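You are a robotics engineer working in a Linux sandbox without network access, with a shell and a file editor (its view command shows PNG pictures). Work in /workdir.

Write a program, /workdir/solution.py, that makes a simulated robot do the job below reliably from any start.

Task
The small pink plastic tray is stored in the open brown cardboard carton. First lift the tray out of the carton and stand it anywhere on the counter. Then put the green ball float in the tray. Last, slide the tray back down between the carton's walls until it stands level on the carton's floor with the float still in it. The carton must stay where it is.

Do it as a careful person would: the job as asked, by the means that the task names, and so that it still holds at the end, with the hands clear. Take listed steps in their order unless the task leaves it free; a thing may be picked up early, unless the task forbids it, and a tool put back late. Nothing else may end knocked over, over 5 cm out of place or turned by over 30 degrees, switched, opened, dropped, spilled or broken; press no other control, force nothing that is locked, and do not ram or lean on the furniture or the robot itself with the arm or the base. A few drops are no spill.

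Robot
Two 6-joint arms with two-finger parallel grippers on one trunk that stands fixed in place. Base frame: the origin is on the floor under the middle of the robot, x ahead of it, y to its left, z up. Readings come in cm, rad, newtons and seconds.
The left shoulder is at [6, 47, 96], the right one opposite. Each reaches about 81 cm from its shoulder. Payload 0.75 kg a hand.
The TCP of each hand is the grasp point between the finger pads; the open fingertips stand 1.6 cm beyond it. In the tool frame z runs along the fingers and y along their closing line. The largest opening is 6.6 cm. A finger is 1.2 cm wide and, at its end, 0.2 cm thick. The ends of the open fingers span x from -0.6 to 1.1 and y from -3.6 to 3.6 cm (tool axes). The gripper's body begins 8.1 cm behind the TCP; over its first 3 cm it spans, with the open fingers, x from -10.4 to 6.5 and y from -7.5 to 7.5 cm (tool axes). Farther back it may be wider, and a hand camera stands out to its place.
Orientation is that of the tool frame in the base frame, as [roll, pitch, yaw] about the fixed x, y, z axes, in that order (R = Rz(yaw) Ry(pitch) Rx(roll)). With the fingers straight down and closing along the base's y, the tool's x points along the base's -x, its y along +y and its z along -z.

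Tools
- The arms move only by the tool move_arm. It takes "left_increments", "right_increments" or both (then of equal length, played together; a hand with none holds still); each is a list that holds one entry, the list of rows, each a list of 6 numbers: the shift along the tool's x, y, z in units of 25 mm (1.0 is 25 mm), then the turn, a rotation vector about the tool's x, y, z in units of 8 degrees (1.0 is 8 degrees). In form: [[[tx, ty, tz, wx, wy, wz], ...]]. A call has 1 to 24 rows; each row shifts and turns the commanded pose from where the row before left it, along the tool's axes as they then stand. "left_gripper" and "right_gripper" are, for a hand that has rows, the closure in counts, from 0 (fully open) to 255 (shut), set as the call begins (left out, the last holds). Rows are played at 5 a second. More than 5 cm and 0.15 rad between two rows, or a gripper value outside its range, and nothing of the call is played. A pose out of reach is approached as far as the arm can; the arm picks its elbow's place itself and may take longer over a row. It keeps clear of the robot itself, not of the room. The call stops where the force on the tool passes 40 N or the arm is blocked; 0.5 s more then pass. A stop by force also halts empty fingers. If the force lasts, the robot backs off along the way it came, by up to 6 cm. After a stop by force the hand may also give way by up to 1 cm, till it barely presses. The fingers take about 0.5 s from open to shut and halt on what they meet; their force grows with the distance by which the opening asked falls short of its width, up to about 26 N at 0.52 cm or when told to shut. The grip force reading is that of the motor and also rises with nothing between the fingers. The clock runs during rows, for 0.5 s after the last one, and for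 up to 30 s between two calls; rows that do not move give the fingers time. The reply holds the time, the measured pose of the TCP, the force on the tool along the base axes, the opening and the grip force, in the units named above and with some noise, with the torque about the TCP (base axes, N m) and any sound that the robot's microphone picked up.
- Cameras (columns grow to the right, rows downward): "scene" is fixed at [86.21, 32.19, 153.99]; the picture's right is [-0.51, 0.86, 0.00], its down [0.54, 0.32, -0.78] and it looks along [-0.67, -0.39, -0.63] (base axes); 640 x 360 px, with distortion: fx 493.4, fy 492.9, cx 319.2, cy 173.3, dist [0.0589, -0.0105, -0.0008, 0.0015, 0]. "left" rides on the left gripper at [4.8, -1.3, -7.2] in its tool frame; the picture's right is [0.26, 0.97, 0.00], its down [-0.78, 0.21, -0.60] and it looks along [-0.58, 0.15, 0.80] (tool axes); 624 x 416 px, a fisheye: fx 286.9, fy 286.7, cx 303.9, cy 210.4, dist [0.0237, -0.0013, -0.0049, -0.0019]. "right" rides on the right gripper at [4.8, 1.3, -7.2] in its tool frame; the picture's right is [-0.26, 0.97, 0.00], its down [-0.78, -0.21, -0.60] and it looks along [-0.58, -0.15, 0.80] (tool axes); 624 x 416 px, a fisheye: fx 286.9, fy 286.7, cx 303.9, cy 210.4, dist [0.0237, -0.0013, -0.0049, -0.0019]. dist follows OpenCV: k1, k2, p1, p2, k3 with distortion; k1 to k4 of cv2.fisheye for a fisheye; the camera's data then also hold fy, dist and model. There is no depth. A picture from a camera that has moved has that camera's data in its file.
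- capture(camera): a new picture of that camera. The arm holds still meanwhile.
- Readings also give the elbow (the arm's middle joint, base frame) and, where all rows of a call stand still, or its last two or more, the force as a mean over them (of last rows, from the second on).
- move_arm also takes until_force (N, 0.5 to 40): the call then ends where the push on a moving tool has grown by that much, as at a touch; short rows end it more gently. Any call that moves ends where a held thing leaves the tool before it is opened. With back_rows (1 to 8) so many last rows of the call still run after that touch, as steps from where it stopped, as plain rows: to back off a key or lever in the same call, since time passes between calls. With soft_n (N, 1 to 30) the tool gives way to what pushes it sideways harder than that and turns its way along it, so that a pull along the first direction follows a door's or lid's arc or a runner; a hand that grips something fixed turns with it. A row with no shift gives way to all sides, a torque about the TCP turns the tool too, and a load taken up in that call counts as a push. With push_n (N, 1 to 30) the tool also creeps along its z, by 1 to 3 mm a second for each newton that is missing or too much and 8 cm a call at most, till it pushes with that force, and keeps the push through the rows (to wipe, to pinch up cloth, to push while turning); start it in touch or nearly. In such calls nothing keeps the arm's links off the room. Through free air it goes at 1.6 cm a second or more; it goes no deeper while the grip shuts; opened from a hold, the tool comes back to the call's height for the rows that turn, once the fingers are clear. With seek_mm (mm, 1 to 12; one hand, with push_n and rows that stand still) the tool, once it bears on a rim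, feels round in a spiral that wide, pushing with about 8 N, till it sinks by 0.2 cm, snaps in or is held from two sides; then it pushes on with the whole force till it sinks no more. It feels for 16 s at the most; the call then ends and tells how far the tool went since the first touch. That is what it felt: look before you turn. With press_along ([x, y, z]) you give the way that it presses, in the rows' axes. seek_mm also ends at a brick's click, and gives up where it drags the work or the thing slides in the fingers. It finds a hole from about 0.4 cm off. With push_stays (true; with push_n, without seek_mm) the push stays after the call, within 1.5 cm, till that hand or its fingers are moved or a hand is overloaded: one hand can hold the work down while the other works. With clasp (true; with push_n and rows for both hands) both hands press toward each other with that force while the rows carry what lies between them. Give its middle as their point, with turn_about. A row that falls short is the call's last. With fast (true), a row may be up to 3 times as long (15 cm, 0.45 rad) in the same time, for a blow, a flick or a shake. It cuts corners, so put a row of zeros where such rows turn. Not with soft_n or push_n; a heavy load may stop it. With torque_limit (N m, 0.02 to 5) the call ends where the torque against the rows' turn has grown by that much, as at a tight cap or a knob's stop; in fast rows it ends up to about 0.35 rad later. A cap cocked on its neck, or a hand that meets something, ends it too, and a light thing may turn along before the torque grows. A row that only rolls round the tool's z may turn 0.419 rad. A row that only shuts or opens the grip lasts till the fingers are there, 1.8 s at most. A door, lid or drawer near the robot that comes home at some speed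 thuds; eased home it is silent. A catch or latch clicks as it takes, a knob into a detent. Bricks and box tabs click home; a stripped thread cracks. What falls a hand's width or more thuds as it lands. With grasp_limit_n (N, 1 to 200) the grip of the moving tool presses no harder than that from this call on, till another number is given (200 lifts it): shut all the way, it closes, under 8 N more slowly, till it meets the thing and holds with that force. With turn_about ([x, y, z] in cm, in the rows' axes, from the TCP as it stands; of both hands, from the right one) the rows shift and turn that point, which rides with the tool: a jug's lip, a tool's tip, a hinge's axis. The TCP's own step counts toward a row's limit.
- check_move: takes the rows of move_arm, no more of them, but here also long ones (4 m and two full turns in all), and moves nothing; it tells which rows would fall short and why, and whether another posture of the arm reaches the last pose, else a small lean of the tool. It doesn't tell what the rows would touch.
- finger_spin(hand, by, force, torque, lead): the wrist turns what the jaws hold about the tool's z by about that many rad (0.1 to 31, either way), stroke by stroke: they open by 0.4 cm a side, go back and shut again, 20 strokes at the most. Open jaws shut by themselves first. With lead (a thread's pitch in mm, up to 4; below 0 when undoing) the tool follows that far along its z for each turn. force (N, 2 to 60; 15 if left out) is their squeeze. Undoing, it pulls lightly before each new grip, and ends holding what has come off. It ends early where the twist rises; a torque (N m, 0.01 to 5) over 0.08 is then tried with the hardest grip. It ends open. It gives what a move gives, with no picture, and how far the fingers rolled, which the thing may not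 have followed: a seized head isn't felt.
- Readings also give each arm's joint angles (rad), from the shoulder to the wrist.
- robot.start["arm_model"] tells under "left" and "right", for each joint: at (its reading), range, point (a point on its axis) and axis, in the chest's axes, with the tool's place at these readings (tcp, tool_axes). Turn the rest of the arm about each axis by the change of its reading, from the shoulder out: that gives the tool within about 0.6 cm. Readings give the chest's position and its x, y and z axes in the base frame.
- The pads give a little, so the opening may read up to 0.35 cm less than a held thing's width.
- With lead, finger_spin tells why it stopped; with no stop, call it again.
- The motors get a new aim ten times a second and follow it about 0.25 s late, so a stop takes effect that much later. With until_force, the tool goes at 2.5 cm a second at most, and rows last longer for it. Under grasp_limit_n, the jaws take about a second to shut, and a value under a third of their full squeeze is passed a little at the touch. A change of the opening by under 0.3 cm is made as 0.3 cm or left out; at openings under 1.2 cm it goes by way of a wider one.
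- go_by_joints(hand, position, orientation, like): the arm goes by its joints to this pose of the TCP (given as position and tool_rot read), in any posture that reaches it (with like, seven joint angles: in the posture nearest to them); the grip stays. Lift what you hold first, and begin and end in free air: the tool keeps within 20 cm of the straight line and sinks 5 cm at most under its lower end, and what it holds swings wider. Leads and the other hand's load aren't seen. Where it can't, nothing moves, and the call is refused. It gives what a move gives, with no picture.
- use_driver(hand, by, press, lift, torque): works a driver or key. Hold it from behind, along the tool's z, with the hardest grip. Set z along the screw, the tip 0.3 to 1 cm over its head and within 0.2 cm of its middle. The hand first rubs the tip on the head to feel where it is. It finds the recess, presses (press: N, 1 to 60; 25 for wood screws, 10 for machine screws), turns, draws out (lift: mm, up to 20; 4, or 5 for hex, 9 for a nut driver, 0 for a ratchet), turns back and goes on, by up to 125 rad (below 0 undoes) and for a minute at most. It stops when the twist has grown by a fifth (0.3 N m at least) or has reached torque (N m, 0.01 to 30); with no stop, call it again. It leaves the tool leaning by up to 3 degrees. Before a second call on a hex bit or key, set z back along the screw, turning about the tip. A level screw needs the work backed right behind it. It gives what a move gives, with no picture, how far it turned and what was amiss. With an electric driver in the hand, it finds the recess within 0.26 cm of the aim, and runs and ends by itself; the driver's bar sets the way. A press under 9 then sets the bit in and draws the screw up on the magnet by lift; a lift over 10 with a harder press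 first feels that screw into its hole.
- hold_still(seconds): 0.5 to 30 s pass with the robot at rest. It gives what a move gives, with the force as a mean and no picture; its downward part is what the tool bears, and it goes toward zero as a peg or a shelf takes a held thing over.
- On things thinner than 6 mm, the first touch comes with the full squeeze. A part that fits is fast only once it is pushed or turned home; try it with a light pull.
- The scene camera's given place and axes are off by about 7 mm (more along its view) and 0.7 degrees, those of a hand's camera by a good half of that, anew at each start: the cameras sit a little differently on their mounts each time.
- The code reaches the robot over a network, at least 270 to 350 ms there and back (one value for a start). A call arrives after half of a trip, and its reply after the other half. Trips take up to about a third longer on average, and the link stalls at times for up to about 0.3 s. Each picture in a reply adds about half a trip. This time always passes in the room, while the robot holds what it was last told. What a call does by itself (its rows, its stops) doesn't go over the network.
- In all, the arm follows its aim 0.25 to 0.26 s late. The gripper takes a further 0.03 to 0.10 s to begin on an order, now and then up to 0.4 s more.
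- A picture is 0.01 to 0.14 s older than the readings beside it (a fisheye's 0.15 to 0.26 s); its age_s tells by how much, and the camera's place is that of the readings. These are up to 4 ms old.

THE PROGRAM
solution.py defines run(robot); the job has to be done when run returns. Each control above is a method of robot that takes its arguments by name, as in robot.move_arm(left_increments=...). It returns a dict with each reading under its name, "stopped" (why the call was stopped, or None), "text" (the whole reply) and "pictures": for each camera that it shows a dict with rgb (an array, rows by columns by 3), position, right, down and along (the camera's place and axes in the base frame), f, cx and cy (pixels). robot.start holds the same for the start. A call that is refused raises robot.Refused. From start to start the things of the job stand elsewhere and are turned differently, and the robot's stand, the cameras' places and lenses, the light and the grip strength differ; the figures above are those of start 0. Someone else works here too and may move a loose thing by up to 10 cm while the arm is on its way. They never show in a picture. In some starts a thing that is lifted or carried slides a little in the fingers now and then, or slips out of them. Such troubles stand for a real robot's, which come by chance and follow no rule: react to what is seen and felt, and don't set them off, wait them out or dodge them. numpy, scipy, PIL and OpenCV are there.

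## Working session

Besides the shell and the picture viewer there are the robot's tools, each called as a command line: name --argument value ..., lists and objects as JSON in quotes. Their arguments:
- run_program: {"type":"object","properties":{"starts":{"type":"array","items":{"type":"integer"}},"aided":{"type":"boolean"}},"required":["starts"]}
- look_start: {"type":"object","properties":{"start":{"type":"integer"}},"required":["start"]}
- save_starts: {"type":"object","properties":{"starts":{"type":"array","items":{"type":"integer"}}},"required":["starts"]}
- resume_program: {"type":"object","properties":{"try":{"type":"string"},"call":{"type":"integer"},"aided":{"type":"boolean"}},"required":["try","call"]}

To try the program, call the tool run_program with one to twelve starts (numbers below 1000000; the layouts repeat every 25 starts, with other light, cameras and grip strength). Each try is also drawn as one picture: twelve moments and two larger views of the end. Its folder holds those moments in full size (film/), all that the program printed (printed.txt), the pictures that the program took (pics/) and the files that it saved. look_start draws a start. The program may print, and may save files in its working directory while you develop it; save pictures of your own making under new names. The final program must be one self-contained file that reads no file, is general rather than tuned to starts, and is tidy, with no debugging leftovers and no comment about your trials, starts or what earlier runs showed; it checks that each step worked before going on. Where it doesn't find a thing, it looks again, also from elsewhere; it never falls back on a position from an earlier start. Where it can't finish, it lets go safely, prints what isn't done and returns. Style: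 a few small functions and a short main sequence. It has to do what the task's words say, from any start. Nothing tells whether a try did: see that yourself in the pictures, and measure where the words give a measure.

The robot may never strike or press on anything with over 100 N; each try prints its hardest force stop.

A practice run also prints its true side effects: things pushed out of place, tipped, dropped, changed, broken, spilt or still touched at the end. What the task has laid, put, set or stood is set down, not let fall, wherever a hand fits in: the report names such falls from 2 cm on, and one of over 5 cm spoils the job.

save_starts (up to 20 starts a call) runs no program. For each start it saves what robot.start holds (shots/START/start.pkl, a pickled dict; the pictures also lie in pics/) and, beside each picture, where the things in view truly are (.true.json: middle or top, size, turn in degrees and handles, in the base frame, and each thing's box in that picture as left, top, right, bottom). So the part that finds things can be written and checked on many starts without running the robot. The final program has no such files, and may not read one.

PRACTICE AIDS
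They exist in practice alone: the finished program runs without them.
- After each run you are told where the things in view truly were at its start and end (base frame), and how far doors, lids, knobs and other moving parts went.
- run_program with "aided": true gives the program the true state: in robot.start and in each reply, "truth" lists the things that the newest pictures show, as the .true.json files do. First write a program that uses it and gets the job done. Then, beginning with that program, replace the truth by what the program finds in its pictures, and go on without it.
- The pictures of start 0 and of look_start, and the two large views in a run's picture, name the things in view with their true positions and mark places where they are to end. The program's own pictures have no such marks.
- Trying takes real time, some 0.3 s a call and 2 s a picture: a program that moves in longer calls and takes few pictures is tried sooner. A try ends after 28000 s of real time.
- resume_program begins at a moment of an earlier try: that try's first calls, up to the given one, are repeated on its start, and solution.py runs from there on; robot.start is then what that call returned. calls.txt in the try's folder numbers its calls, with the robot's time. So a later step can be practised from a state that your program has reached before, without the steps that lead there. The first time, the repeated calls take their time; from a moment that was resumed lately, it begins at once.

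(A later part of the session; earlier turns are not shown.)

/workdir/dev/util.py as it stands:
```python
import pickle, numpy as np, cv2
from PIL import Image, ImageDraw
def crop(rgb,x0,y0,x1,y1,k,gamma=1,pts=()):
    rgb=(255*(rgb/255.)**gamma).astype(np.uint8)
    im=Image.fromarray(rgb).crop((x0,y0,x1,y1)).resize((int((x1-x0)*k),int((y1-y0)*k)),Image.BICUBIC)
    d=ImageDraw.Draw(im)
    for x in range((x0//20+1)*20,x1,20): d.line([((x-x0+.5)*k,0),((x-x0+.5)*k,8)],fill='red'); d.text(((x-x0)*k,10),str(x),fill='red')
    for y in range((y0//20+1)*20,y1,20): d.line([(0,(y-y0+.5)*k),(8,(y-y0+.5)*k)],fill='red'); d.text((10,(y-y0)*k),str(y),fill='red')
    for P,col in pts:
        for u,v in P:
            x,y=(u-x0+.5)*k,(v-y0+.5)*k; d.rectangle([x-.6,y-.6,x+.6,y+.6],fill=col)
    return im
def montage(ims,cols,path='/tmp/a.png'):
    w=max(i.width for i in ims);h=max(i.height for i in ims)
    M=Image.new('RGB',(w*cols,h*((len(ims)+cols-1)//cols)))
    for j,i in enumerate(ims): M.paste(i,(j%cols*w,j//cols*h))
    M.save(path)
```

run_program --starts '[0,1,2,3,4,5,6,7,8,9,10,11]' --aided true

```text
start 0: the program ran to its end; ended at 40 s after 27 calls; force stops 0; side effects: none; picture: runs/005_start0/film.png
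truly, at the start (base frame, cm): pink desk tray middle [45.9, 12.0, 94.2], turned -90.0 degrees; glass counter top [81.5, 0.0, 92.0], turned -90.0 degrees; ball float middle [51.5, -6.8, 94.1], turned -26.0 degrees; line carton top [45.9, 12.0, 92.4], turned 0.0 degrees; open line carton middle [45.9, 12.0, 94.7], turned 0.0 degrees
truly, at the end (base frame, cm): pink desk tray middle [45.9, 12.0, 94.2], turned -90.0 degrees; glass counter top [81.5, 0.0, 92.0], turned -90.0 degrees; ball float middle [51.5, -6.8, 94.1], turned -26.0 degrees; line carton top [45.9, 12.0, 92.4], turned 0.0 degrees; open line carton middle [45.9, 12.0, 94.7], turned 0.0 degrees
   right  err [-0.16 -0.3   0.01] [ 0.4 -0.2  0.3] spare 13.5 elbow 1.56
right 1.0 [-0.31  0.2   0.7 ]
   left  err [-0.06  0.   -0.04] [-0.1  0.4 -0.1] spare 13.2 elbow 1.54
left 0.9137055837563451 [-0.06 -0.02  0.71]
   left  err [ 0.18 -0.08 -0.11] [0.4 0.  0.3] spare 6.9 elbow 1.16
   left [0, 0, 0] err [-0.15  0.11 -0.41] [-0.1  0.9  0.2] spare 10.7 elbow 1.40
   left [0, 0, -2] err [ 0.06 -0.11  0.03] [ 0.2 -0.  -0.1] spare 11.4 elbow 1.44
   left [0, 0, 2] err [ 0.06 -0.19  0.  ] [-0.3 -0.1  0. ] spare 9.5 elbow 1.33
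   left [0, 0, 5] err [ 0.    0.01 -0.12] [ 0.  -0.  -0.2] spare 8.0 elbow 1.23
   left [0, -4, 5] err [-0.11  0.02  0.31] [-0.1 -0.2  0.2] spare 5.4 elbow 1.04
   left [0, -10, 5] err [ 0.26 -0.07 -0.11] [ 0.4 -0.2 -0.2] spare 1.3 elbow 0.60
   left [-2, -16, 5] err [-0.1  -0.01 -0.02] [-0.   0.   0.2] spare 0.4 elbow 0.43
   left [-2, -16, 0] err [-0.1   0.05 -0.33] [ 0.5  0.6 -0.1] spare 0.5 elbow 0.45
   left [-2, -16, -2] err [ 0.21 -0.06 -0.34] [ 0.3 -0.  -0. ] spare 1.0 elbow 0.57
   left [-2.5, -15.6, -2] err [-0.03 -0.09  0.09] [ 0.2 -0.1  0.2] spare 1.5 elbow 0.65
   left [-2, -16, -2] err [-0.12  0.11  0.48] [-0.8 -0.1 -0.2] spare 1.3 elbow 0.61
   left [-2, -16, 0] err [ 0.15 -0.11  0.56] [-0.6 -0.6  0. ] spare 0.4 elbow 0.41
   left [-2, -16, 5] err [ 0.03 -0.16 -1.06] [ 1.3  0.7 -0.2] spare 0.4 elbow 0.41
   left [0, -8, 5] err [ 0.13 -0.02  0.41] [-0.8 -0.2  0. ] spare 2.7 elbow 0.80
   left [0, 0, 5] err [-0.16  0.12  0.17] [-0.3  0.1  0.2] spare 7.9 elbow 1.23
   left [0, 0, 0] err [-0.1   0.2   0.59] [-0.2 -0.4  0.2] spare 10.6 elbow 1.40
   left [0, 0.5, 0] err [-0.06 -0.04 -0.15] [ 0.   0.1 -0.2] spare 11.0 elbow 1.42
   left [0.5, 0, 0] err [ 0.09  0.   -0.25] [ 0.   0.4 -0.3] spare 10.3 elbow 1.38
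   left [0, 0, -0.4] err [ 0.08 -0.03 -0.19] [ 0.3 -0.2  0.4] spare 10.8 elbow 1.41
   left [0, 0, 0] err [-0.04 -0.07  0.13] [-0.  -0.1 -0.2] spare 10.5 elbow 1.39
cpu 0.6

start 1: the program ran to its end; ended at 38 s after 27 calls; force stops 0; side effects: none; picture: runs/005_start1/film.png
truly, at the start (base frame, cm): pink desk tray middle [45.9, 7.0, 94.2], turned -90.0 degrees; glass counter top [71.5, -5.0, 92.0], turned -90.0 degrees; ball float middle [48.5, -10.7, 94.1], turned 127.0 degrees; line carton top [45.9, 7.0, 92.4], turned 0.0 degrees; open line carton middle [45.9, 7.0, 94.7], turned 0.0 degrees
truly, at the end (base frame, cm): pink desk tray middle [45.9, 7.0, 94.2], turned -90.0 degrees; glass counter top [71.5, -5.0, 92.0], turned -90.0 degrees; ball float middle [48.5, -10.7, 94.1], turned 127.0 degrees; line carton top [45.9, 7.0, 92.4], turned 0.0 degrees; open line carton middle [45.9, 7.0, 94.7], turned 0.0 degrees; steel washer dish middle [63.0, -40.0, 92.7], turned -90.0 degrees; crumpled tissue middle [83.0, 10.6, 92.8]; stripped reel drag knob middle [83.7, 15.0, 92.7], turned -55.0 degrees; stripped reel bail middle [90.1, 19.4, 95.5], turned to -0.0 degrees (shut 0.0, open 140.0)
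truly, parts that move: stripped reel bail turns from 0 (shut) to 140 (open) degrees: -0 at the start, -0 to -0 on the way, -0 at the end
   right  err [ 0.01 -0.1  -0.02] [-0.1  0.4  0.1] spare 13.2 elbow 1.54
right 1.0 [-0.08  0.1   0.38]
   left  err [-0.01  0.03 -0.04] [-0.2 -0.1 -0.1] spare 13.3 elbow 1.55
left 0.9725274725274725 [-0.17  0.33  0.13]
   left  err [ 0.2  -0.07 -0.21] [0.5 0.3 0.3] spare 3.6 elbow 0.89
   left [0, 0, 0] err [-0.24  0.06 -0.27] [-0.2  0.8 -0.3] spare 10.7 elbow 1.41
   left [0, 0, -2] err [0.07 0.1  0.04] [ 0.  -0.4  0.3] spare 11.6 elbow 1.46
   left [0, 0, 2] err [ 0.06 -0.2  -0.1 ] [ 0.2  0.2 -0.5] spare 9.4 elbow 1.32
   left [0, 0, 5] err [ 0.06 -0.04  0.18] [-0.2  0.2 -0. ] spare 7.7 elbow 1.22
   left [0, -4, 5] err [-0.02  0.18  0.06] [ 0.1 -0.5  0.3] spare 5.6 elbow 1.06
   left [0, -10, 5] err [ 0.11 -0.08 -0.06] [ 0.4 -0.   0.2] spare 1.2 elbow 0.60
   left [-2, -16, 5] err [ 0.2  -0.32  0.06] [-0.3 -0.5 -0.1] spare 0.4 elbow 0.44
   left [-2, -16, 0] err [-0.31  0.17 -0.53] [ 0.7  1.  -0.1] spare 0.6 elbow 0.48
   left [-2, -16, -2] err [ 0.12 -0.08 -0.2 ] [ 0.  -0.3 -0. ] spare 1.1 elbow 0.58
   left [-2.5, -15.6, -2] err [ 0.02 -0.07 -0.08] [-0.3  0.1  0.2] spare 1.6 elbow 0.66
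   left [-2, -16, -2] err [-0.11  0.09  0.67] [-0.4 -0.4 -0.5] spare 1.2 elbow 0.59
   left [-2, -16, 0] err [ 0.03 -0.04 -0.1 ] [0.3 0.3 0.2] spare 0.3 elbow 0.40
   left [-2, -16, 5] err [ 0.24 -0.07 -0.53] [0.9 0.1 0.1] spare 0.5 elbow 0.45
   left [0, -8, 5] err [-0.16  0.02  0.34] [-0.8  0.1  0.2] spare 2.8 elbow 0.81
   left [0, 0, 5] err [-0.05  0.01  0.34] [-0.7  0.2 -0.4] spare 7.8 elbow 1.22
   left [0, 0, 0] err [0.04 0.33 0.26] [-0.  -0.4  0.4] spare 10.7 elbow 1.40
   left [0, 0.5, 0] err [-0.01 -0.21  0.06] [ 0.  -0.1  0.1] spare 10.7 elbow 1.41
   left [0.5, 0, 0] err [-0.13  0.05 -0.3 ] [0.  0.4 0.1] spare 10.4 elbow 1.39
   left [0, 0, -0.4] err [ 0.21  0.09 -0.07] [ 0.3 -0.2  0.2] spare 10.7 elbow 1.40
   left [0, 0, 0] err [-0.02 -0.16  0.09] [-0.3  0.2 -0.3] spare 10.4 elbow 1.39
cpu 0.6

start 2: the program ran to its end; ended at 10 s after 7 calls; force stops 0; side effects: none; picture: runs/005_start2/film.png
truly, at the start (base frame, cm): pink desk tray middle [49.9, 12.0, 94.2], turned -90.0 degrees; glass counter top [76.5, 0.0, 92.0], turned -90.0 degrees; ball float middle [56.2, -5.9, 94.1], turned -148.0 degrees; line carton top [49.9, 12.0, 92.4], turned 0.0 degrees; open line carton middle [49.9, 12.0, 94.7], turned 0.0 degrees; toothbrush middle [66.0, -58.0, 92.8], turned -93.0 degrees; brass shim washer middle [66.6, -35.4, 92.4], turned -90.0 degrees
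truly, at the end (base frame, cm): pink desk tray middle [49.9, 12.0, 94.2], turned -90.0 degrees; glass counter top [76.5, 0.0, 92.0], turned -90.0 degrees; ball float middle [56.2, -5.9, 94.1], turned -148.0 degrees; line carton top [49.9, 12.0, 92.4], turned 0.0 degrees; open line carton middle [49.9, 12.0, 94.7], turned 0.0 degrees; brass shim washer middle [66.6, -35.4, 92.4], turned -90.0 degrees; steel washer dish middle [68.0, -35.0, 92.7], turned -90.0 degrees; brass shim washer middle [68.6, -33.6, 92.4], turned -90.0 degrees; brass shim washer middle [69.2, -36.2, 92.4], turned -90.0 degrees
   right  err [ 0.15  0.27 -0.37] [-0.4  0.5 -0.1] spare 13.2 elbow 1.54
right 1.0 [ 0.04 -0.06 -0.33]
   left  err [ 0.09  0.19 -0.04] [ 0.   0.2 -0.1] spare 13.3 elbow 1.54
left 0.9710982658959537 [-0.43 -0.05 -0.01]
   left  err [ 0.01 -0.17 -0.16] [0.5 0.1 0.4] spare 6.9 elbow 1.16
cpu 0.3

start 3: the program ran to its end; ended at 11 s after 7 calls; force stops 0; side effects: none; picture: runs/005_start3/film.png
truly, at the start (base frame, cm): pink desk tray middle [50.3, 2.0, 94.2], turned -90.0 degrees; glass counter top [76.5, -10.0, 92.0], turned -90.0 degrees; ball float middle [52.1, -13.5, 94.1], turned -156.0 degrees; line carton top [50.3, 2.0, 92.4], turned 0.0 degrees; open line carton middle [50.3, 2.0, 94.7], turned 0.0 degrees
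truly, at the end (base frame, cm): pink desk tray middle [50.3, 2.0, 94.2], turned -90.0 degrees; glass counter top [76.5, -10.0, 92.0], turned -90.0 degrees; ball float middle [52.1, -13.5, 94.1], turned -156.0 degrees; line carton top [50.3, 2.0, 92.4], turned 0.0 degrees; open line carton middle [50.3, 2.0, 94.7], turned 0.0 degrees; steel washer dish middle [68.0, -45.0, 92.7], turned -90.0 degrees
   right  err [-0.02 -0.09  0.  ] [ 0.1 -0.1  0.4] spare 13.3 elbow 1.55
right 0.994475138121547 [ 0.38 -0.06  0.19]
   left  err [0.01 0.16 0.02] [-0.3  0.  -0.3] spare 13.3 elbow 1.55
left 1.0 [ 0.03  0.09 -0.7 ]
   left  err [ 0.31 -0.3  -0.54] [ 1.1 -0.1  0.4] spare 0.2 elbow 0.36
cpu 0.4

start 4: the program ran to its end; ended at 10 s after 7 calls; force stops 0; side effects: none; picture: runs/005_start4/film.png
truly, at the start (base frame, cm): pink desk tray middle [40.1, 12.0, 94.2], turned -90.0 degrees; glass counter top [76.5, 0.0, 92.0], turned -90.0 degrees; ball float middle [48.5, -6.7, 94.1], turned -136.0 degrees; line carton top [40.1, 12.0, 92.4], turned 0.0 degrees; open line carton middle [40.1, 12.0, 94.7], turned 0.0 degrees; toothbrush middle [66.0, -58.0, 92.8], turned -93.0 degrees
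truly, at the end (base frame, cm): pink desk tray middle [40.1, 12.0, 94.2], turned -90.0 degrees; glass counter top [76.5, 0.0, 92.0], turned -90.0 degrees; ball float middle [48.5, -6.7, 94.1], turned -136.0 degrees; line carton top [40.1, 12.0, 92.4], turned 0.0 degrees; open line carton middle [40.1, 12.0, 94.7], turned 0.0 degrees; steel washer dish middle [68.0, -35.0, 92.7], turned -90.0 degrees
   right  err [-0.04  0.15 -0.34] [-0.2  0.5 -0.3] spare 13.4 elbow 1.55
right 1.0 [ 0.59 -0.12 -0.  ]
   left  err [0.05 0.05 0.  ] [-0.3 -0.1 -0.3] spare 13.3 elbow 1.55
left 0.9034090909090909 [-0.25  0.08  0.03]
   left  err [ 0.02 -0.06 -0.35] [0.8 0.3 0.3] spare 7.0 elbow 1.17
cpu 0.4

start 5: the program ran to its end; ended at 40 s after 27 calls; force stops 0; side effects: none; picture: runs/005_start5/film.png
truly, at the start (base frame, cm): pink desk tray middle [42.9, 12.0, 94.2], turned -90.0 degrees; glass counter top [81.5, 0.0, 92.0], turned -90.0 degrees; ball float middle [48.4, -4.0, 94.1], turned 63.0 degrees; line carton top [42.9, 12.0, 92.4], turned 0.0 degrees; open line carton middle [42.9, 12.0, 94.7], turned 0.0 degrees
truly, at the end (base frame, cm): pink desk tray middle [42.9, 12.0, 94.2], turned -90.0 degrees; glass counter top [81.5, 0.0, 92.0], turned -90.0 degrees; ball float middle [48.4, -4.0, 94.1], turned 63.0 degrees; line carton top [42.9, 12.0, 92.4], turned 0.0 degrees; open line carton middle [42.9, 12.0, 94.7], turned 0.0 degrees
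   right  err [ 0.09 -0.06 -0.35] [-0.8  0.3 -0.3] spare 13.3 elbow 1.55
right 1.0 [ 0.46  0.21 -0.31]
   left  err [-0.08  0.09  0.16] [-0.1 -0.2  0.1] spare 13.2 elbow 1.54
left 0.9430379746835443 [ 0.12 -0.02 -0.64]
   left  err [ 0.11 -0.24 -0.42] [ 0.6  0.4 -0.2] spare 6.9 elbow 1.16
   left [0, 0, 0] err [-0.01  0.34 -0.01] [-0.3  0.7  0.4] spare 10.6 elbow 1.40
   left [0, 0, -2] err [ 0.07 -0.06 -0.17] [ 0.2 -0.2 -0.3] spare 11.6 elbow 1.45
   left [0, 0, 2] err [ 0.01 -0.07  0.11] [-0.2  0.1 -0.3] spare 9.5 elbow 1.33
   left [0, 0, 5] err [-0.05 -0.02  0.42] [-0.6 -0.2  0.1] spare 7.8 elbow 1.22
   left [0, -4, 5] err [ 0.29 -0.11 -0.33] [0.4 0.  0.5] spare 5.2 elbow 1.03
   left [0, -10, 5] err [ 0.06 -0.05 -0.29] [ 0.6 -0.1  0. ] spare 1.4 elbow 0.62
   left [-2, -16, 5] err [-0.08 -0.12 -0.15] [ 0.2 -0.1 -0.2] spare 0.4 elbow 0.43
   left [-2, -16, 0] err [-0.13  0.17 -0.09] [-0.   0.7  0.1] spare 0.6 elbow 0.48
   left [-2, -16, -2] err [ 0.13 -0.1  -0.17] [ 0.3 -0.3  0.1] spare 1.0 elbow 0.56
   left [-2.5, -15.6, -2] err [-0.04 -0.17 -0.01] [-0.4 -0.1 -0.3] spare 1.7 elbow 0.68
   left [-2, -16, -2] err [-0.1   0.2   0.51] [ 0.  -0.1 -0.2] spare 1.2 elbow 0.59
   left [-2, -16, 0] err [ 0.1  -0.1  -0.22] [0.1 0.  0.1] spare 0.4 elbow 0.43
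   left [-2, -16, 5] err [0.02 0.06 1.02] [-0.8 -0.9 -0. ] spare 0.3 elbow 0.40
   left [0, -8, 5] err [ 0.14 -0.23 -0.68] [0.1 0.6 0.3] spare 2.7 elbow 0.80
   left [0, 0, 5] err [-0.21  0.16  0.05] [-0.   0.3 -0.3] spare 8.0 elbow 1.23
   left [0, 0, 0] err [-0.08  0.08  0.57] [-0.3 -0.3  0.3] spare 10.5 elbow 1.39
   left [0, 0.5, 0] err [ 0.07 -0.01 -0.17] [ 0.3  0.2 -0. ] spare 10.8 elbow 1.41
   left [0.5, 0, 0] err [-0.03  0.   -0.33] [ 0.1  0.1 -0.2] spare 10.4 elbow 1.39
   left [0, 0, -0.4] err [ 0.12  0.02 -0.06] [ 0.3 -0.   0.1] spare 10.7 elbow 1.40
   left [0, 0, 0] err [-0.09 -0.03  0.15] [-0.3 -0.1 -0.1] spare 10.6 elbow 1.40
cpu 0.5

start 6: the program ran to its end; ended at 25 s after 16 calls; force stops 1, the hardest at 40 N; side effects: none; picture: runs/005_start6/film.png
truly, at the start (base frame, cm): pink desk tray middle [45.9, 12.0, 94.2], turned -90.0 degrees; glass counter top [81.5, 0.0, 92.0], turned -90.0 degrees; ball float middle [48.1, -4.5, 94.1], turned 70.0 degrees; line carton top [45.9, 12.0, 92.4], turned 0.0 degrees; open line carton middle [45.9, 12.0, 94.7], turned 0.0 degrees
truly, at the end (base frame, cm): pink desk tray middle [45.9, 12.0, 94.2], turned -90.0 degrees; glass counter top [81.5, 0.0, 92.0], turned -90.0 degrees; ball float middle [48.1, -4.5, 94.1], turned 70.0 degrees; line carton top [45.9, 12.0, 92.4], turned 0.0 degrees; open line carton middle [45.9, 12.0, 94.7], turned 0.0 degrees
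   right  err [ 0.01 -0.17  0.02] [0.2 0.  0. ] spare 13.3 elbow 1.55
right 1.0 [ 0.4  -0.23 -0.6 ]
   left  err [-0.01  0.07 -0.06] [-0.   0.1  0. ] spare 13.3 elbow 1.55
left 0.9558011049723757 [-0.76  0.23  0.19]
   left  err [ 0.05 -0.1  -0.26] [ 0.4  0.2 -0.1] spare 7.0 elbow 1.17
   left [0, 0, 0] err [-0.12 -0.05 -0.11] [-0.3  0.7  0. ] spare 10.5 elbow 1.39
   left [0, 0, -2] err [ 0.12 -0.09 -0.01] [-0.  -0.5  0.1] spare 11.6 elbow 1.45
   left [0, 0, 2] err [-0.05 -0.04 -0.26] [0.3 0.3 0.1] spare 9.5 elbow 1.33
   left [0, 0, 5] err [0.08 0.01 0.05] [-0.2 -0.  -0.1] spare 7.8 elbow 1.22
   left [0, -4, 5] err [0.03 0.15 0.1 ] [-0.1 -0.1  0.2] spare 5.4 elbow 1.05
   left [0, -10, 5] err [ 0.1  -0.17  0.07] [ 0.5 -0.1  0. ] spare 1.1 elbow 0.58
   left [-2, -16, 5] err [ 0.01 -0.15  0.01] [-0.3 -0.3 -0.1] spare 0.4 elbow 0.43
   left [-2, -16, 0] err [-0.15  0.03 -0.28] [ 0.1  0.6 -0. ] spare 0.6 elbow 0.47
  [16] STOPPED stopped in row 2 (left hand): the force on the tool passed its limit at 40 N (the readings are from after the stop); the commanded pose is now the measured one
  [16] TEXT ['stops so far: 1, the hardest at 40 N', 'stopped in row 2 (left hand): the force on the tool passed its limit at 40 N (the readings are from after the stop); the commanded pose is now the measured one']
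Traceback (most recent call last):
  File "solution.py", line 379, in run
    try: _run(_Spy(robot))
         ~~~~^^^^^^^^^^^^^
  File "solution.py", line 354, in run
    mv(L, frame(d) @ P, tag=d)
    ~~^^^^^^^^^^^^^^^^^^^^^^^^
  File "solution.py", line 345, in mv
    h.move(g, pace); e = step_between(h.within_reach(g), h.pose); print('  ', h.name, tag, 'err', e[:3], np.degrees(e[3:]).round(1), 'spare %.1f' % h.spare(h.pose), 'elbow %.2f' % h.joints[3])
    ~~~~~~^^^^^^^^^
  File "solution.py", line 340, in move
    self.send([[*(leg[:3, 3] / 2.5), *(np.degrees(rotvec(leg[:3, :3])) / 8)] for leg in legs])
    ~~~~~~~~~^^^^^^^^^^^^^^^^^^^^^^^^^^^^^^^^^^^^^^^^^^^^^^^^^^^^^^^^^^^^^^^^^^^^^^^^^^^^^^^^^
  File "solution.py", line 319, in send
    raise Trouble(f"the {self.name} hand was stopped: {reply['stopped']}")
<run_path>.Trouble: the left hand was stopped: stopped in row 2 (left hand): the force on the tool passed its limit at 40 N (the readings are from after the stop); the commanded pose is now the measured one

cpu 0.6

start 7: the program ran to its end; ended at 10 s after 7 calls; force stops 0; side effects: none; picture: runs/005_start7/film.png
truly, at the start (base frame, cm): pink desk tray middle [42.1, 12.0, 94.2], turned -90.0 degrees; ball float middle [45.1, -3.1, 94.1], turned 19.0 degrees; line carton top [42.1, 12.0, 92.4], turned 0.0 degrees; open line carton middle [42.1, 12.0, 94.7], turned 0.0 degrees; toothbrush middle [66.0, -58.0, 92.8], turned -93.0 degrees
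truly, at the end (base frame, cm): pink desk tray middle [42.1, 12.0, 94.2], turned -90.0 degrees; glass counter top [76.5, 0.0, 92.0], turned -90.0 degrees; ball float middle [45.1, -3.1, 94.1], turned 19.0 degrees; line carton top [42.1, 12.0, 92.4], turned 0.0 degrees; open line carton middle [42.1, 12.0, 94.7], turned 0.0 degrees; steel washer dish middle [68.0, -35.0, 92.7], turned -90.0 degrees
   right  err [ 0.08  0.26 -0.27] [-0.4  0.6 -0.2] spare 13.1 elbow 1.54
right 1.0 [-0.52  0.02  0.84]
   left  err [-0.03 -0.09 -0.12] [ 0.   0.2 -0.1] spare 13.3 elbow 1.55
left 0.8983050847457628 [ 0.31 -0.02  0.03]
   left  err [ 0.36  0.14 -0.24] [0.6 0.  0.3] spare 7.0 elbow 1.16
cpu 0.4

start 8: the program ran to its end; ended at 39 s after 27 calls; force stops 0; side effects: none; picture: runs/005_start8/film.png
truly, at the start (base frame, cm): pink desk tray middle [44.1, 12.0, 94.2], turned -90.0 degrees; glass counter top [81.5, 0.0, 92.0], turned -90.0 degrees; ball float middle [53.0, -3.1, 94.1], turned 172.0 degrees; line carton top [44.1, 12.0, 92.4], turned 0.0 degrees; open line carton middle [44.1, 12.0, 94.7], turned 0.0 degrees
truly, at the end (base frame, cm): pink desk tray middle [44.1, 12.0, 94.2], turned -90.0 degrees; glass counter top [81.5, 0.0, 92.0], turned -90.0 degrees; ball float middle [53.0, -3.1, 94.1], turned 172.0 degrees; line carton top [44.1, 12.0, 92.4], turned 0.0 degrees; open line carton middle [44.1, 12.0, 94.7], turned 0.0 degrees
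   right  err [ 0.08 -0.14  0.01] [ 0.4 -0.2  0.1] spare 13.3 elbow 1.55
right 1.0 [0.29 0.05 0.36]
   left  err [-0.15 -0.09  0.08] [ 0.   0.1 -0. ] spare 13.2 elbow 1.54
left 0.9181286549707602 [ 0.11 -0.33 -0.05]
   left  err [ 0.36 -0.11 -0.32] [0.1 0.3 0.3] spare 6.9 elbow 1.16
   left [0, 0, 0] err [-0.45  0.33 -0.18] [0.1 0.5 0.4] spare 11.0 elbow 1.42
   left [0, 0, -2] err [ 0.31 -0.06  0.08] [-0.2 -0.1 -0.2] spare 11.4 elbow 1.44
   left [0, 0, 2] err [ 0.11 -0.15  0.14] [ 0.3  0.1 -0.2] spare 9.3 elbow 1.32
   left [0, 0, 5] err [ 0.11 -0.03  0.04] [ 0.  -0.2  0.1] spare 7.8 elbow 1.22
   left [0, -4, 5] err [-0.2   0.08 -0.08] [-0.2 -0.4  0.4] spare 5.7 elbow 1.07
   left [0, -10, 5] err [ 0.12 -0.21 -0.11] [ 0.3  0.1 -0.4] spare 1.3 elbow 0.60
   left [-2, -16, 5] err [ 0.04 -0.14 -0.23] [-0.2 -0.1  0.3] spare 0.4 elbow 0.43
   left [-2, -16, 0] err [-0.39  0.14 -0.16] [0.2 0.4 0. ] spare 0.7 elbow 0.50
   left [-2, -16, -2] err [ 0.25  0.   -0.09] [ 0.4 -0.2 -0.1] spare 1.0 elbow 0.56
   left [-2.5, -15.6, -2] err [ 0.16 -0.08 -0.2 ] [-0.2  0.  -0. ] spare 1.7 elbow 0.66
   left [-2, -16, -2] err [0.08 0.18 0.62] [-0.3  0.2 -0.2] spare 1.0 elbow 0.56
   left [-2, -16, 0] err [ 0.    0.03 -0.06] [ 0.2 -0.5  0.4] spare 0.6 elbow 0.46
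   left [-2, -16, 5] err [ 0.07 -0.42 -0.19] [-0.6 -0.1 -0.6] spare 0.4 elbow 0.42
   left [0, -8, 5] err [-0.15  0.11 -0.17] [0.3 0.7 0.1] spare 2.8 elbow 0.81
   left [0, 0, 5] err [0.3  0.12 0.3 ] [-0.  -0.2  0.2] spare 7.6 elbow 1.21
   left [0, 0, 0] err [-0.24  0.23  0.1 ] [-0.   0.1  0.2] spare 10.8 elbow 1.41
   left [0, 0.5, 0] err [-0.13 -0.2   0.03] [ 0.  -0.1 -0.2] spare 10.9 elbow 1.41
   left [0.5, 0, 0] err [0.03 0.1  0.09] [-0.3  0.1  0.1] spare 10.3 elbow 1.38
   left [0, 0, -0.4] err [ 0.07  0.07 -0.13] [ 0.2 -0.2  0.3] spare 10.8 elbow 1.41
   left [0, 0, 0] err [-0.01 -0.06  0.1 ] [-0.   0.  -0.2] spare 10.5 elbow 1.39
cpu 0.5

start 9: the program ran to its end; ended at 9 s after 7 calls; force stops 0; side effects: none; picture: runs/005_start9/film.png
truly, at the start (base frame, cm): pink desk tray middle [37.0, 17.0, 94.2], turned -90.0 degrees; glass counter top [76.5, 5.0, 92.0], turned -90.0 degrees; ball float middle [45.0, 1.4, 94.1], turned -135.0 degrees; line carton top [37.0, 17.0, 92.4], turned 0.0 degrees; open line carton middle [37.0, 17.0, 94.7], turned 0.0 degrees; toothbrush middle [66.0, -53.0, 92.8], turned -93.0 degrees
truly, at the end (base frame, cm): pink desk tray middle [37.0, 17.0, 94.2], turned -90.0 degrees; glass counter top [76.5, 5.0, 92.0], turned -90.0 degrees; ball float middle [45.0, 1.4, 94.1], turned -135.0 degrees; line carton top [37.0, 17.0, 92.4], turned 0.0 degrees; open line carton middle [37.0, 17.0, 94.7], turned 0.0 degrees; steel washer dish middle [68.0, -30.0, 92.7], turned -90.0 degrees; toothbrush middle [66.0, -53.0, 92.8], turned -93.0 degrees
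   right  err [ 0.25  0.12 -0.29] [-0.4  0.5  0. ] spare 13.1 elbow 1.54
right 1.0 [0.36 0.16 0.18]
   left  err [0.04 0.09 0.06] [-0.  -0.   0.1] spare 13.2 elbow 1.54
left 0.8855421686746988 [-0.24 -0.26 -0.23]
   left  err [ 0.02 -0.14 -0.37] [0.5 0.5 0.2] spare 9.9 elbow 1.36
cpu 0.4

start 10: the program ran to its end; ended at 11 s after 7 calls; force stops 0; side effects: none; picture: runs/005_start10/film.png
truly, at the start (base frame, cm): pink desk tray middle [38.9, 7.0, 94.2], turned -90.0 degrees; glass counter top [71.5, -5.0, 92.0], turned -90.0 degrees; ball float middle [44.9, -10.6, 94.1], turned -120.0 degrees; line carton top [38.9, 7.0, 92.4], turned 0.0 degrees; open line carton middle [38.9, 7.0, 94.7], turned 0.0 degrees
truly, at the end (base frame, cm): pink desk tray middle [38.9, 7.0, 94.2], turned -90.0 degrees; glass counter top [71.5, -5.0, 92.0], turned -90.0 degrees; ball float middle [44.9, -10.6, 94.1], turned -120.0 degrees; line carton top [38.9, 7.0, 92.4], turned 0.0 degrees; open line carton middle [38.9, 7.0, 94.7], turned 0.0 degrees; steel washer dish middle [63.0, -40.0, 92.7], turned -90.0 degrees
   right  err [ 0.01 -0.19  0.08] [0.4 0.2 0.2] spare 13.3 elbow 1.54
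right 0.994535519125683 [-0.2  -0.24  0.24]
   left  err [ 0.1   0.18 -0.06] [-0.1  0.3 -0.1] spare 13.3 elbow 1.54
left 0.9473684210526315 [ 0.09 -0.26 -0.03]
   left  err [-0.02 -0.2  -0.28] [0.6 0.4 0.4] spare 3.6 elbow 0.89
cpu 0.3

start 11: the program ran to its end; ended at 12 s after 7 calls; force stops 0; side effects: none; picture: runs/005_start11/film.png
truly, at the start (base frame, cm): pink desk tray middle [44.5, 7.0, 94.2], turned -90.0 degrees; glass counter top [81.5, -5.0, 92.0], turned -90.0 degrees; ball float middle [49.1, -10.1, 94.1], turned -14.0 degrees; line carton top [44.5, 7.0, 92.4], turned 0.0 degrees; open line carton middle [44.5, 7.0, 94.7], turned 0.0 degrees
truly, at the end (base frame, cm): pink desk tray middle [44.5, 7.0, 94.2], turned -90.0 degrees; glass counter top [81.5, -5.0, 92.0], turned -90.0 degrees; ball float middle [49.1, -10.1, 94.1], turned -14.0 degrees; line carton top [44.5, 7.0, 92.4], turned 0.0 degrees; open line carton middle [44.5, 7.0, 94.7], turned 0.0 degrees
   right  err [ 0.03 -0.16  0.04] [0.4 0.2 0.3] spare 13.3 elbow 1.55
right 1.0 [-0.03  0.27 -0.24]
   left  err [ 0.05  0.23 -0.16] [-0.1  0.3  0.1] spare 13.4 elbow 1.55
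left 1.0 [ 0.13 -0.16 -0.44]
   left  err [ 0.12 -0.25 -0.21] [0.7 0.1 0. ] spare 3.5 elbow 0.88
cpu 0.4
```

```bash
cd /workdir/dev; python - <<'E'
import pickle,numpy as np
np.set_printoptions(precision=1,suppress=True,linewidth=200)
for i in (0,1,5,6,8,3):
    D=pickle.load(open(f'../runs/005_start{i}/log.pkl','rb')); print(i)
    for n,k,r in D['log']:
        if 'left_increments' in k and r['left_joint angles'][3]<1.1: print('   elbow %.2f'%r['left_joint angles'][3], np.array(r['left_position']),np.array(r['left_force']), '%.0f'%np.linalg.norm(r['left_force']),np.array(r['left_moment']), r['stopped'] is not None)
E
```

```text
0
   elbow 1.04 [ 45.9  12.  109.3] [-11.7  15.6  -9.6] 22 [-0.3 -0.2 -0.2] False
   elbow 0.60 [ 46.3   5.9 108.9] [-15.6  22.  -12.6] 30 [-0.4 -0.1 -0.2] False
   elbow 0.43 [ 43.9  -0.  109. ] [-11.3  19.1  -6.4] 23 [0.3 0.3 0.2] False
   elbow 0.45 [ 43.9   0.1 103.7] [-4.9  9.  -0.4] 10 [-0.2 -0.3 -0.1] False
   elbow 0.57 [ 44.2  -0.1 101.7] [ 17.7 -29.5   8.4] 35 [0.3 0.3 0.1] False
   elbow 0.65 [ 43.5   0.3 102.1] [ 16.9 -29.1   7.2] 34 [0.3 0.3 0.1] False
   elbow 0.61 [ 43.9   0.1 102.5] [-14.2  23.2  -7.9] 28 [-0.2 -0.2 -0.1] False
   elbow 0.41 [ 44.1  -0.1 104.6] [-5.3  9.5 -1.9] 11 [-0.4 -0.1 -0.2] False
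   elbow 0.41 [ 44.   -0.2 107.9] [ 2.9 -2.5 -5.3] 7 [-0.   0.1 -0. ] False
   elbow 0.80 [ 46.1   8.  109.4] [ 11.5 -15.9   4.7] 20 [-0.1 -0.2 -0.1] False
1
   elbow 0.89 [ 31.2   8.9 109.8] [-11.   19.  -14.2] 26 [-0.3 -0.2 -0.1] False
   elbow 1.06 [ 46.   12.2 109.1] [-13.   16.2 -10.8] 23 [-0.3 -0.2 -0.2] False
   elbow 0.60 [ 46.1   5.9 108.9] [-16.2  23.3 -14. ] 32 [-0.3 -0.2 -0.1] False
   elbow 0.44 [ 44.2  -0.3 109.1] [-13.8  24.  -10.6] 30 [-0.3 -0.2 -0.2] False
   elbow 0.48 [ 43.7   0.2 103.5] [-13.7  22.6  -8.9] 28 [-0.2 -0.3 -0.2] False
   elbow 0.58 [ 44.1  -0.1 101.8] [ 17.9 -32.8   7.5] 38 [0.3 0.3 0.1] False
   elbow 0.66 [ 43.5   0.3 101.9] [ 19.1 -31.7   8. ] 38 [0.4 0.1 0.2] False
   elbow 0.59 [ 43.9   0.1 102.7] [-16.6  27.6 -10.7] 34 [-0.4 -0.3 -0.2] False
   elbow 0.40 [ 44.   -0.  103.9] [-14.4  24.   -9. ] 29 [-0.4 -0.2 -0.2] False
   elbow 0.45 [ 44.2  -0.1 108.5] [ 13.7 -22.    6.3] 27 [0.3 0.4 0.2] False
   elbow 0.81 [ 45.8   8.  109.3] [ 17.3 -23.5  10.8] 31 [0.3 0.1 0.2] False
5
   elbow 1.03 [ 46.3  11.9 108.7] [-13.1  15.7 -10.2] 23 [-0.4 -0.2 -0.2] False
   elbow 0.62 [ 46.1   6.  108.7] [-15.3  21.6 -11.3] 29 [-0.3 -0.1 -0.1] False
   elbow 0.43 [ 43.9  -0.1 108.8] [-10.3  19.5  -8.3] 24 [0.2 0.2 0.1] False
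   elbow 0.48 [ 43.9   0.2 103.9] [-5.5  7.7 -0.4] 9 [-0.1  0.  -0.1] False
   elbow 0.56 [ 44.1  -0.1 101.8] [ 15.  -24.8   5.3] 29 [0.2 0.3 0.1] False
   elbow 0.68 [ 43.5   0.2 102. ] [ 15.2 -24.    5.4] 29 [0.2 0.  0.1] False
   elbow 0.59 [ 43.9   0.2 102.5] [-16.   27.1  -9. ] 33 [-0.4 -0.1 -0.1] False
   elbow 0.43 [ 44.1  -0.1 103.8] [-13.2  24.   -9.6] 29 [-0.3 -0.1 -0.2] False
   elbow 0.40 [ 44.    0.1 110. ] [-7.2 12.6 -8.4] 17 [-0.2 -0.1 -0.1] False
   elbow 0.80 [ 46.1   7.8 108.3] [ 17.2 -23.6  11.2] 31 [0.3 0.2 0.2] False
6
   elbow 1.05 [ 46.   12.2 109.1] [-14.4  18.1 -12. ] 26 [-0.3 -0.2 -0.2] False
   elbow 0.58 [ 46.1   5.8 109.1] [-11.   15.8  -7.7] 21 [-0.1  0.  -0.1] False
   elbow 0.43 [ 44.   -0.1 109. ] [-4.2  7.5  0.1] 9 [0.3 0.3 0.1] False
   elbow 0.47 [ 43.9   0.  103.7] [-3.6  5.8  1.2] 7 [-0.2 -0.3 -0.1] False
   elbow 0.58 [ 44.1  -0.1 101.4] [  7.8 -13.8   6.5] 17 [0.2 0.1 0.1] True
8
   elbow 1.07 [ 45.8  12.1 108.9] [-11.2  14.6  -8.9] 20 [-0.3 -0.1 -0.2] False
   elbow 0.60 [ 46.1   5.8 108.9] [-14.7  20.6 -11.1] 28 [-0.3 -0.1 -0.2] False
   elbow 0.43 [ 44.   -0.1 108.8] [ 4.9 -5.9  5.4] 9 [0.3 0.3 0.1] False
   elbow 0.50 [ 43.6   0.1 103.8] [ 0.1 -1.1  4.3] 4 [-0.  -0.2 -0.1] False
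   elbow 0.56 [ 44.2  -0.  101.9] [ 15.1 -26.7   7.5] 32 [0.2 0.3 0.1] False
   elbow 0.66 [ 43.7   0.3 101.8] [ 18.2 -28.7   7.2] 35 [0.4 0.1 0.1] False
   elbow 0.56 [ 44.1   0.2 102.6] [-15.4  24.5  -8.9] 30 [-0.2 -0.3 -0.1] False
   elbow 0.46 [ 44.    0.  103.9] [-13.6  24.1  -8.8] 29 [-0.4 -0.1 -0.2] False
   elbow 0.42 [ 44.1  -0.4 108.8] [-0.5  2.5 -7.9] 8 [-0.3 -0.1 -0.1] False
   elbow 0.81 [ 45.9   8.1 108.8] [ 16.7 -21.9   8.1] 29 [-0.1 -0.2 -0. ] False
3
   elbow 0.36 [ 31.3   3.7 109.5] [-10.   17.2 -10.2] 22 [-0.2  0.  -0.1] False
```

View /workdir/runs/005_start6/film.png

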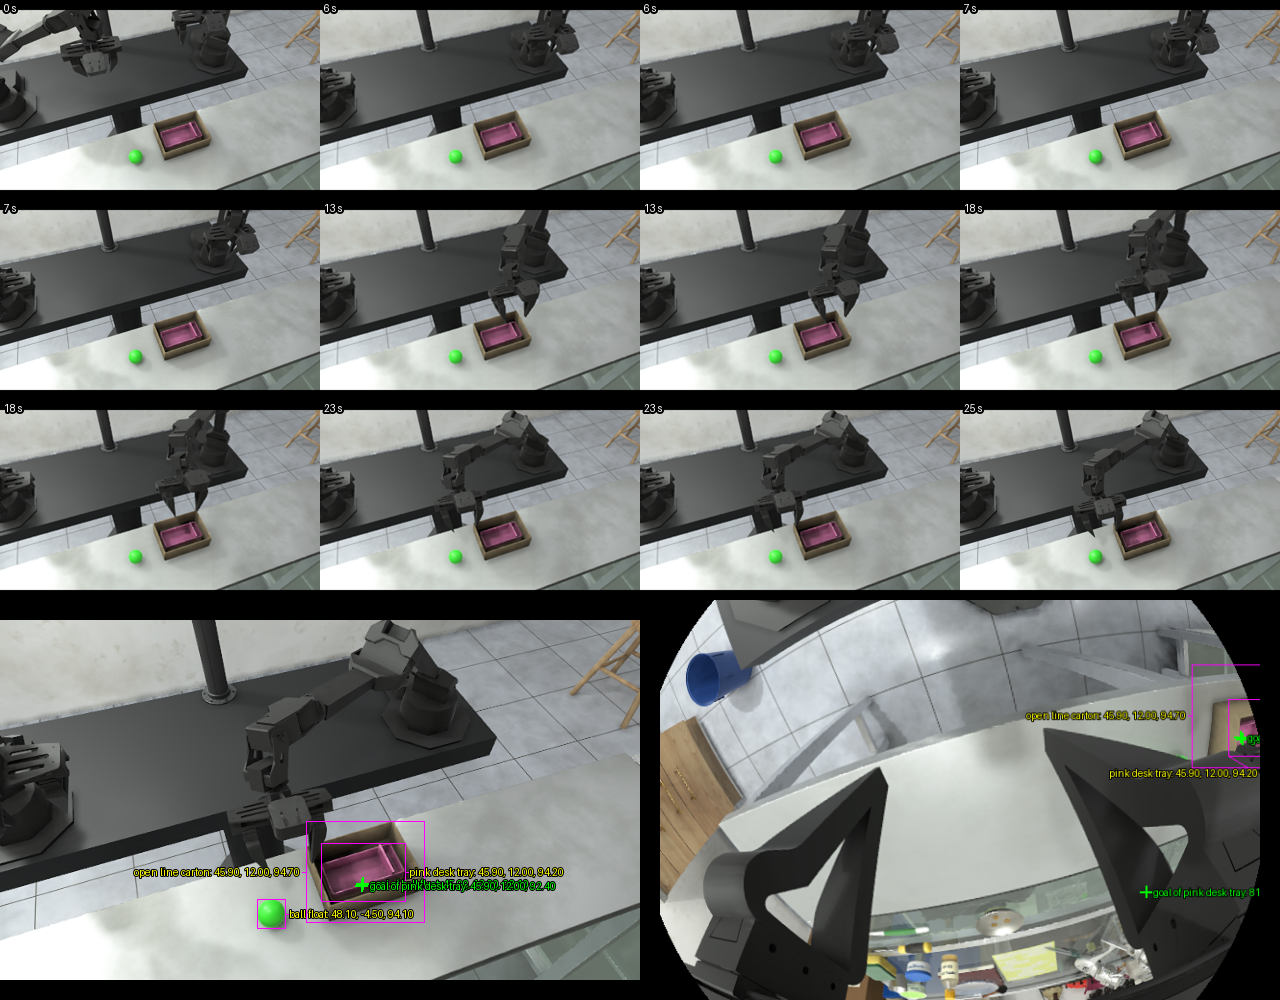

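```bash
cd /workdir/dev; ls ../runs/005_start2/pics; cat ../runs/005_start2/pics/*left.json | head -c 900; python - <<'E'
import glob
from PIL import Image
from util import montage
ims=[Image.open(sorted(glob.glob(f'../runs/005_start{i}/pics/*left.png'))[-1]) for i in (1,2,3,4,8,9,10,11,0)]
montage([i.resize((468,312)) for i in ims],3)
E
```

```text
000_left.json
000_left.png
000_right.json
000_right.png
000_scene.json
000_scene.png
002_right.json
002_right.png
005_left.json
005_left.png
006_scene.json
006_scene.png
008_left.json
008_left.png
{"position": [25.18, 17.79, 122.18], "right": [-0.2566, 0.9665, 0.0066], "down": [0.7783, 0.2027, 0.5943], "along": [0.5731, 0.1576, -0.8043], "f": 286.9, "cx": 303.9, "cy": 210.4, "fy": 286.7, "dist": [0.0237, -0.0013, -0.0049, -0.0019], "model": "fisheye", "age_s": 0.161}{"position": [27.31, 29.6, 119.26], "right": [-0.2549, 0.9669, -0.0026], "down": [0.7757, 0.2061, 0.5966], "along": [0.5774, 0.1501, -0.8026], "f": 286.9, "cx": 303.9, "cy": 210.4, "fy": 286.7, "dist": [0.0237, -0.0013, -0.0049, -0.0019], "model": "fisheye", "age_s": 0.182}{"position": [26.24, 12.4, 117.16], "right": [-0.2629, 0.9648, 0.0096], "down": [0.7747, 0.2051, 0.5981], "along": [0.5751, 0.1647, -0.8013], "f": 286.9, "cx": 303.9, "cy": 210.4, "fy": 286.7, "dist": [0.0237, -0.0013, -0.0049, -0.0019], "model": "fisheye", "age_s": 0.173}
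```

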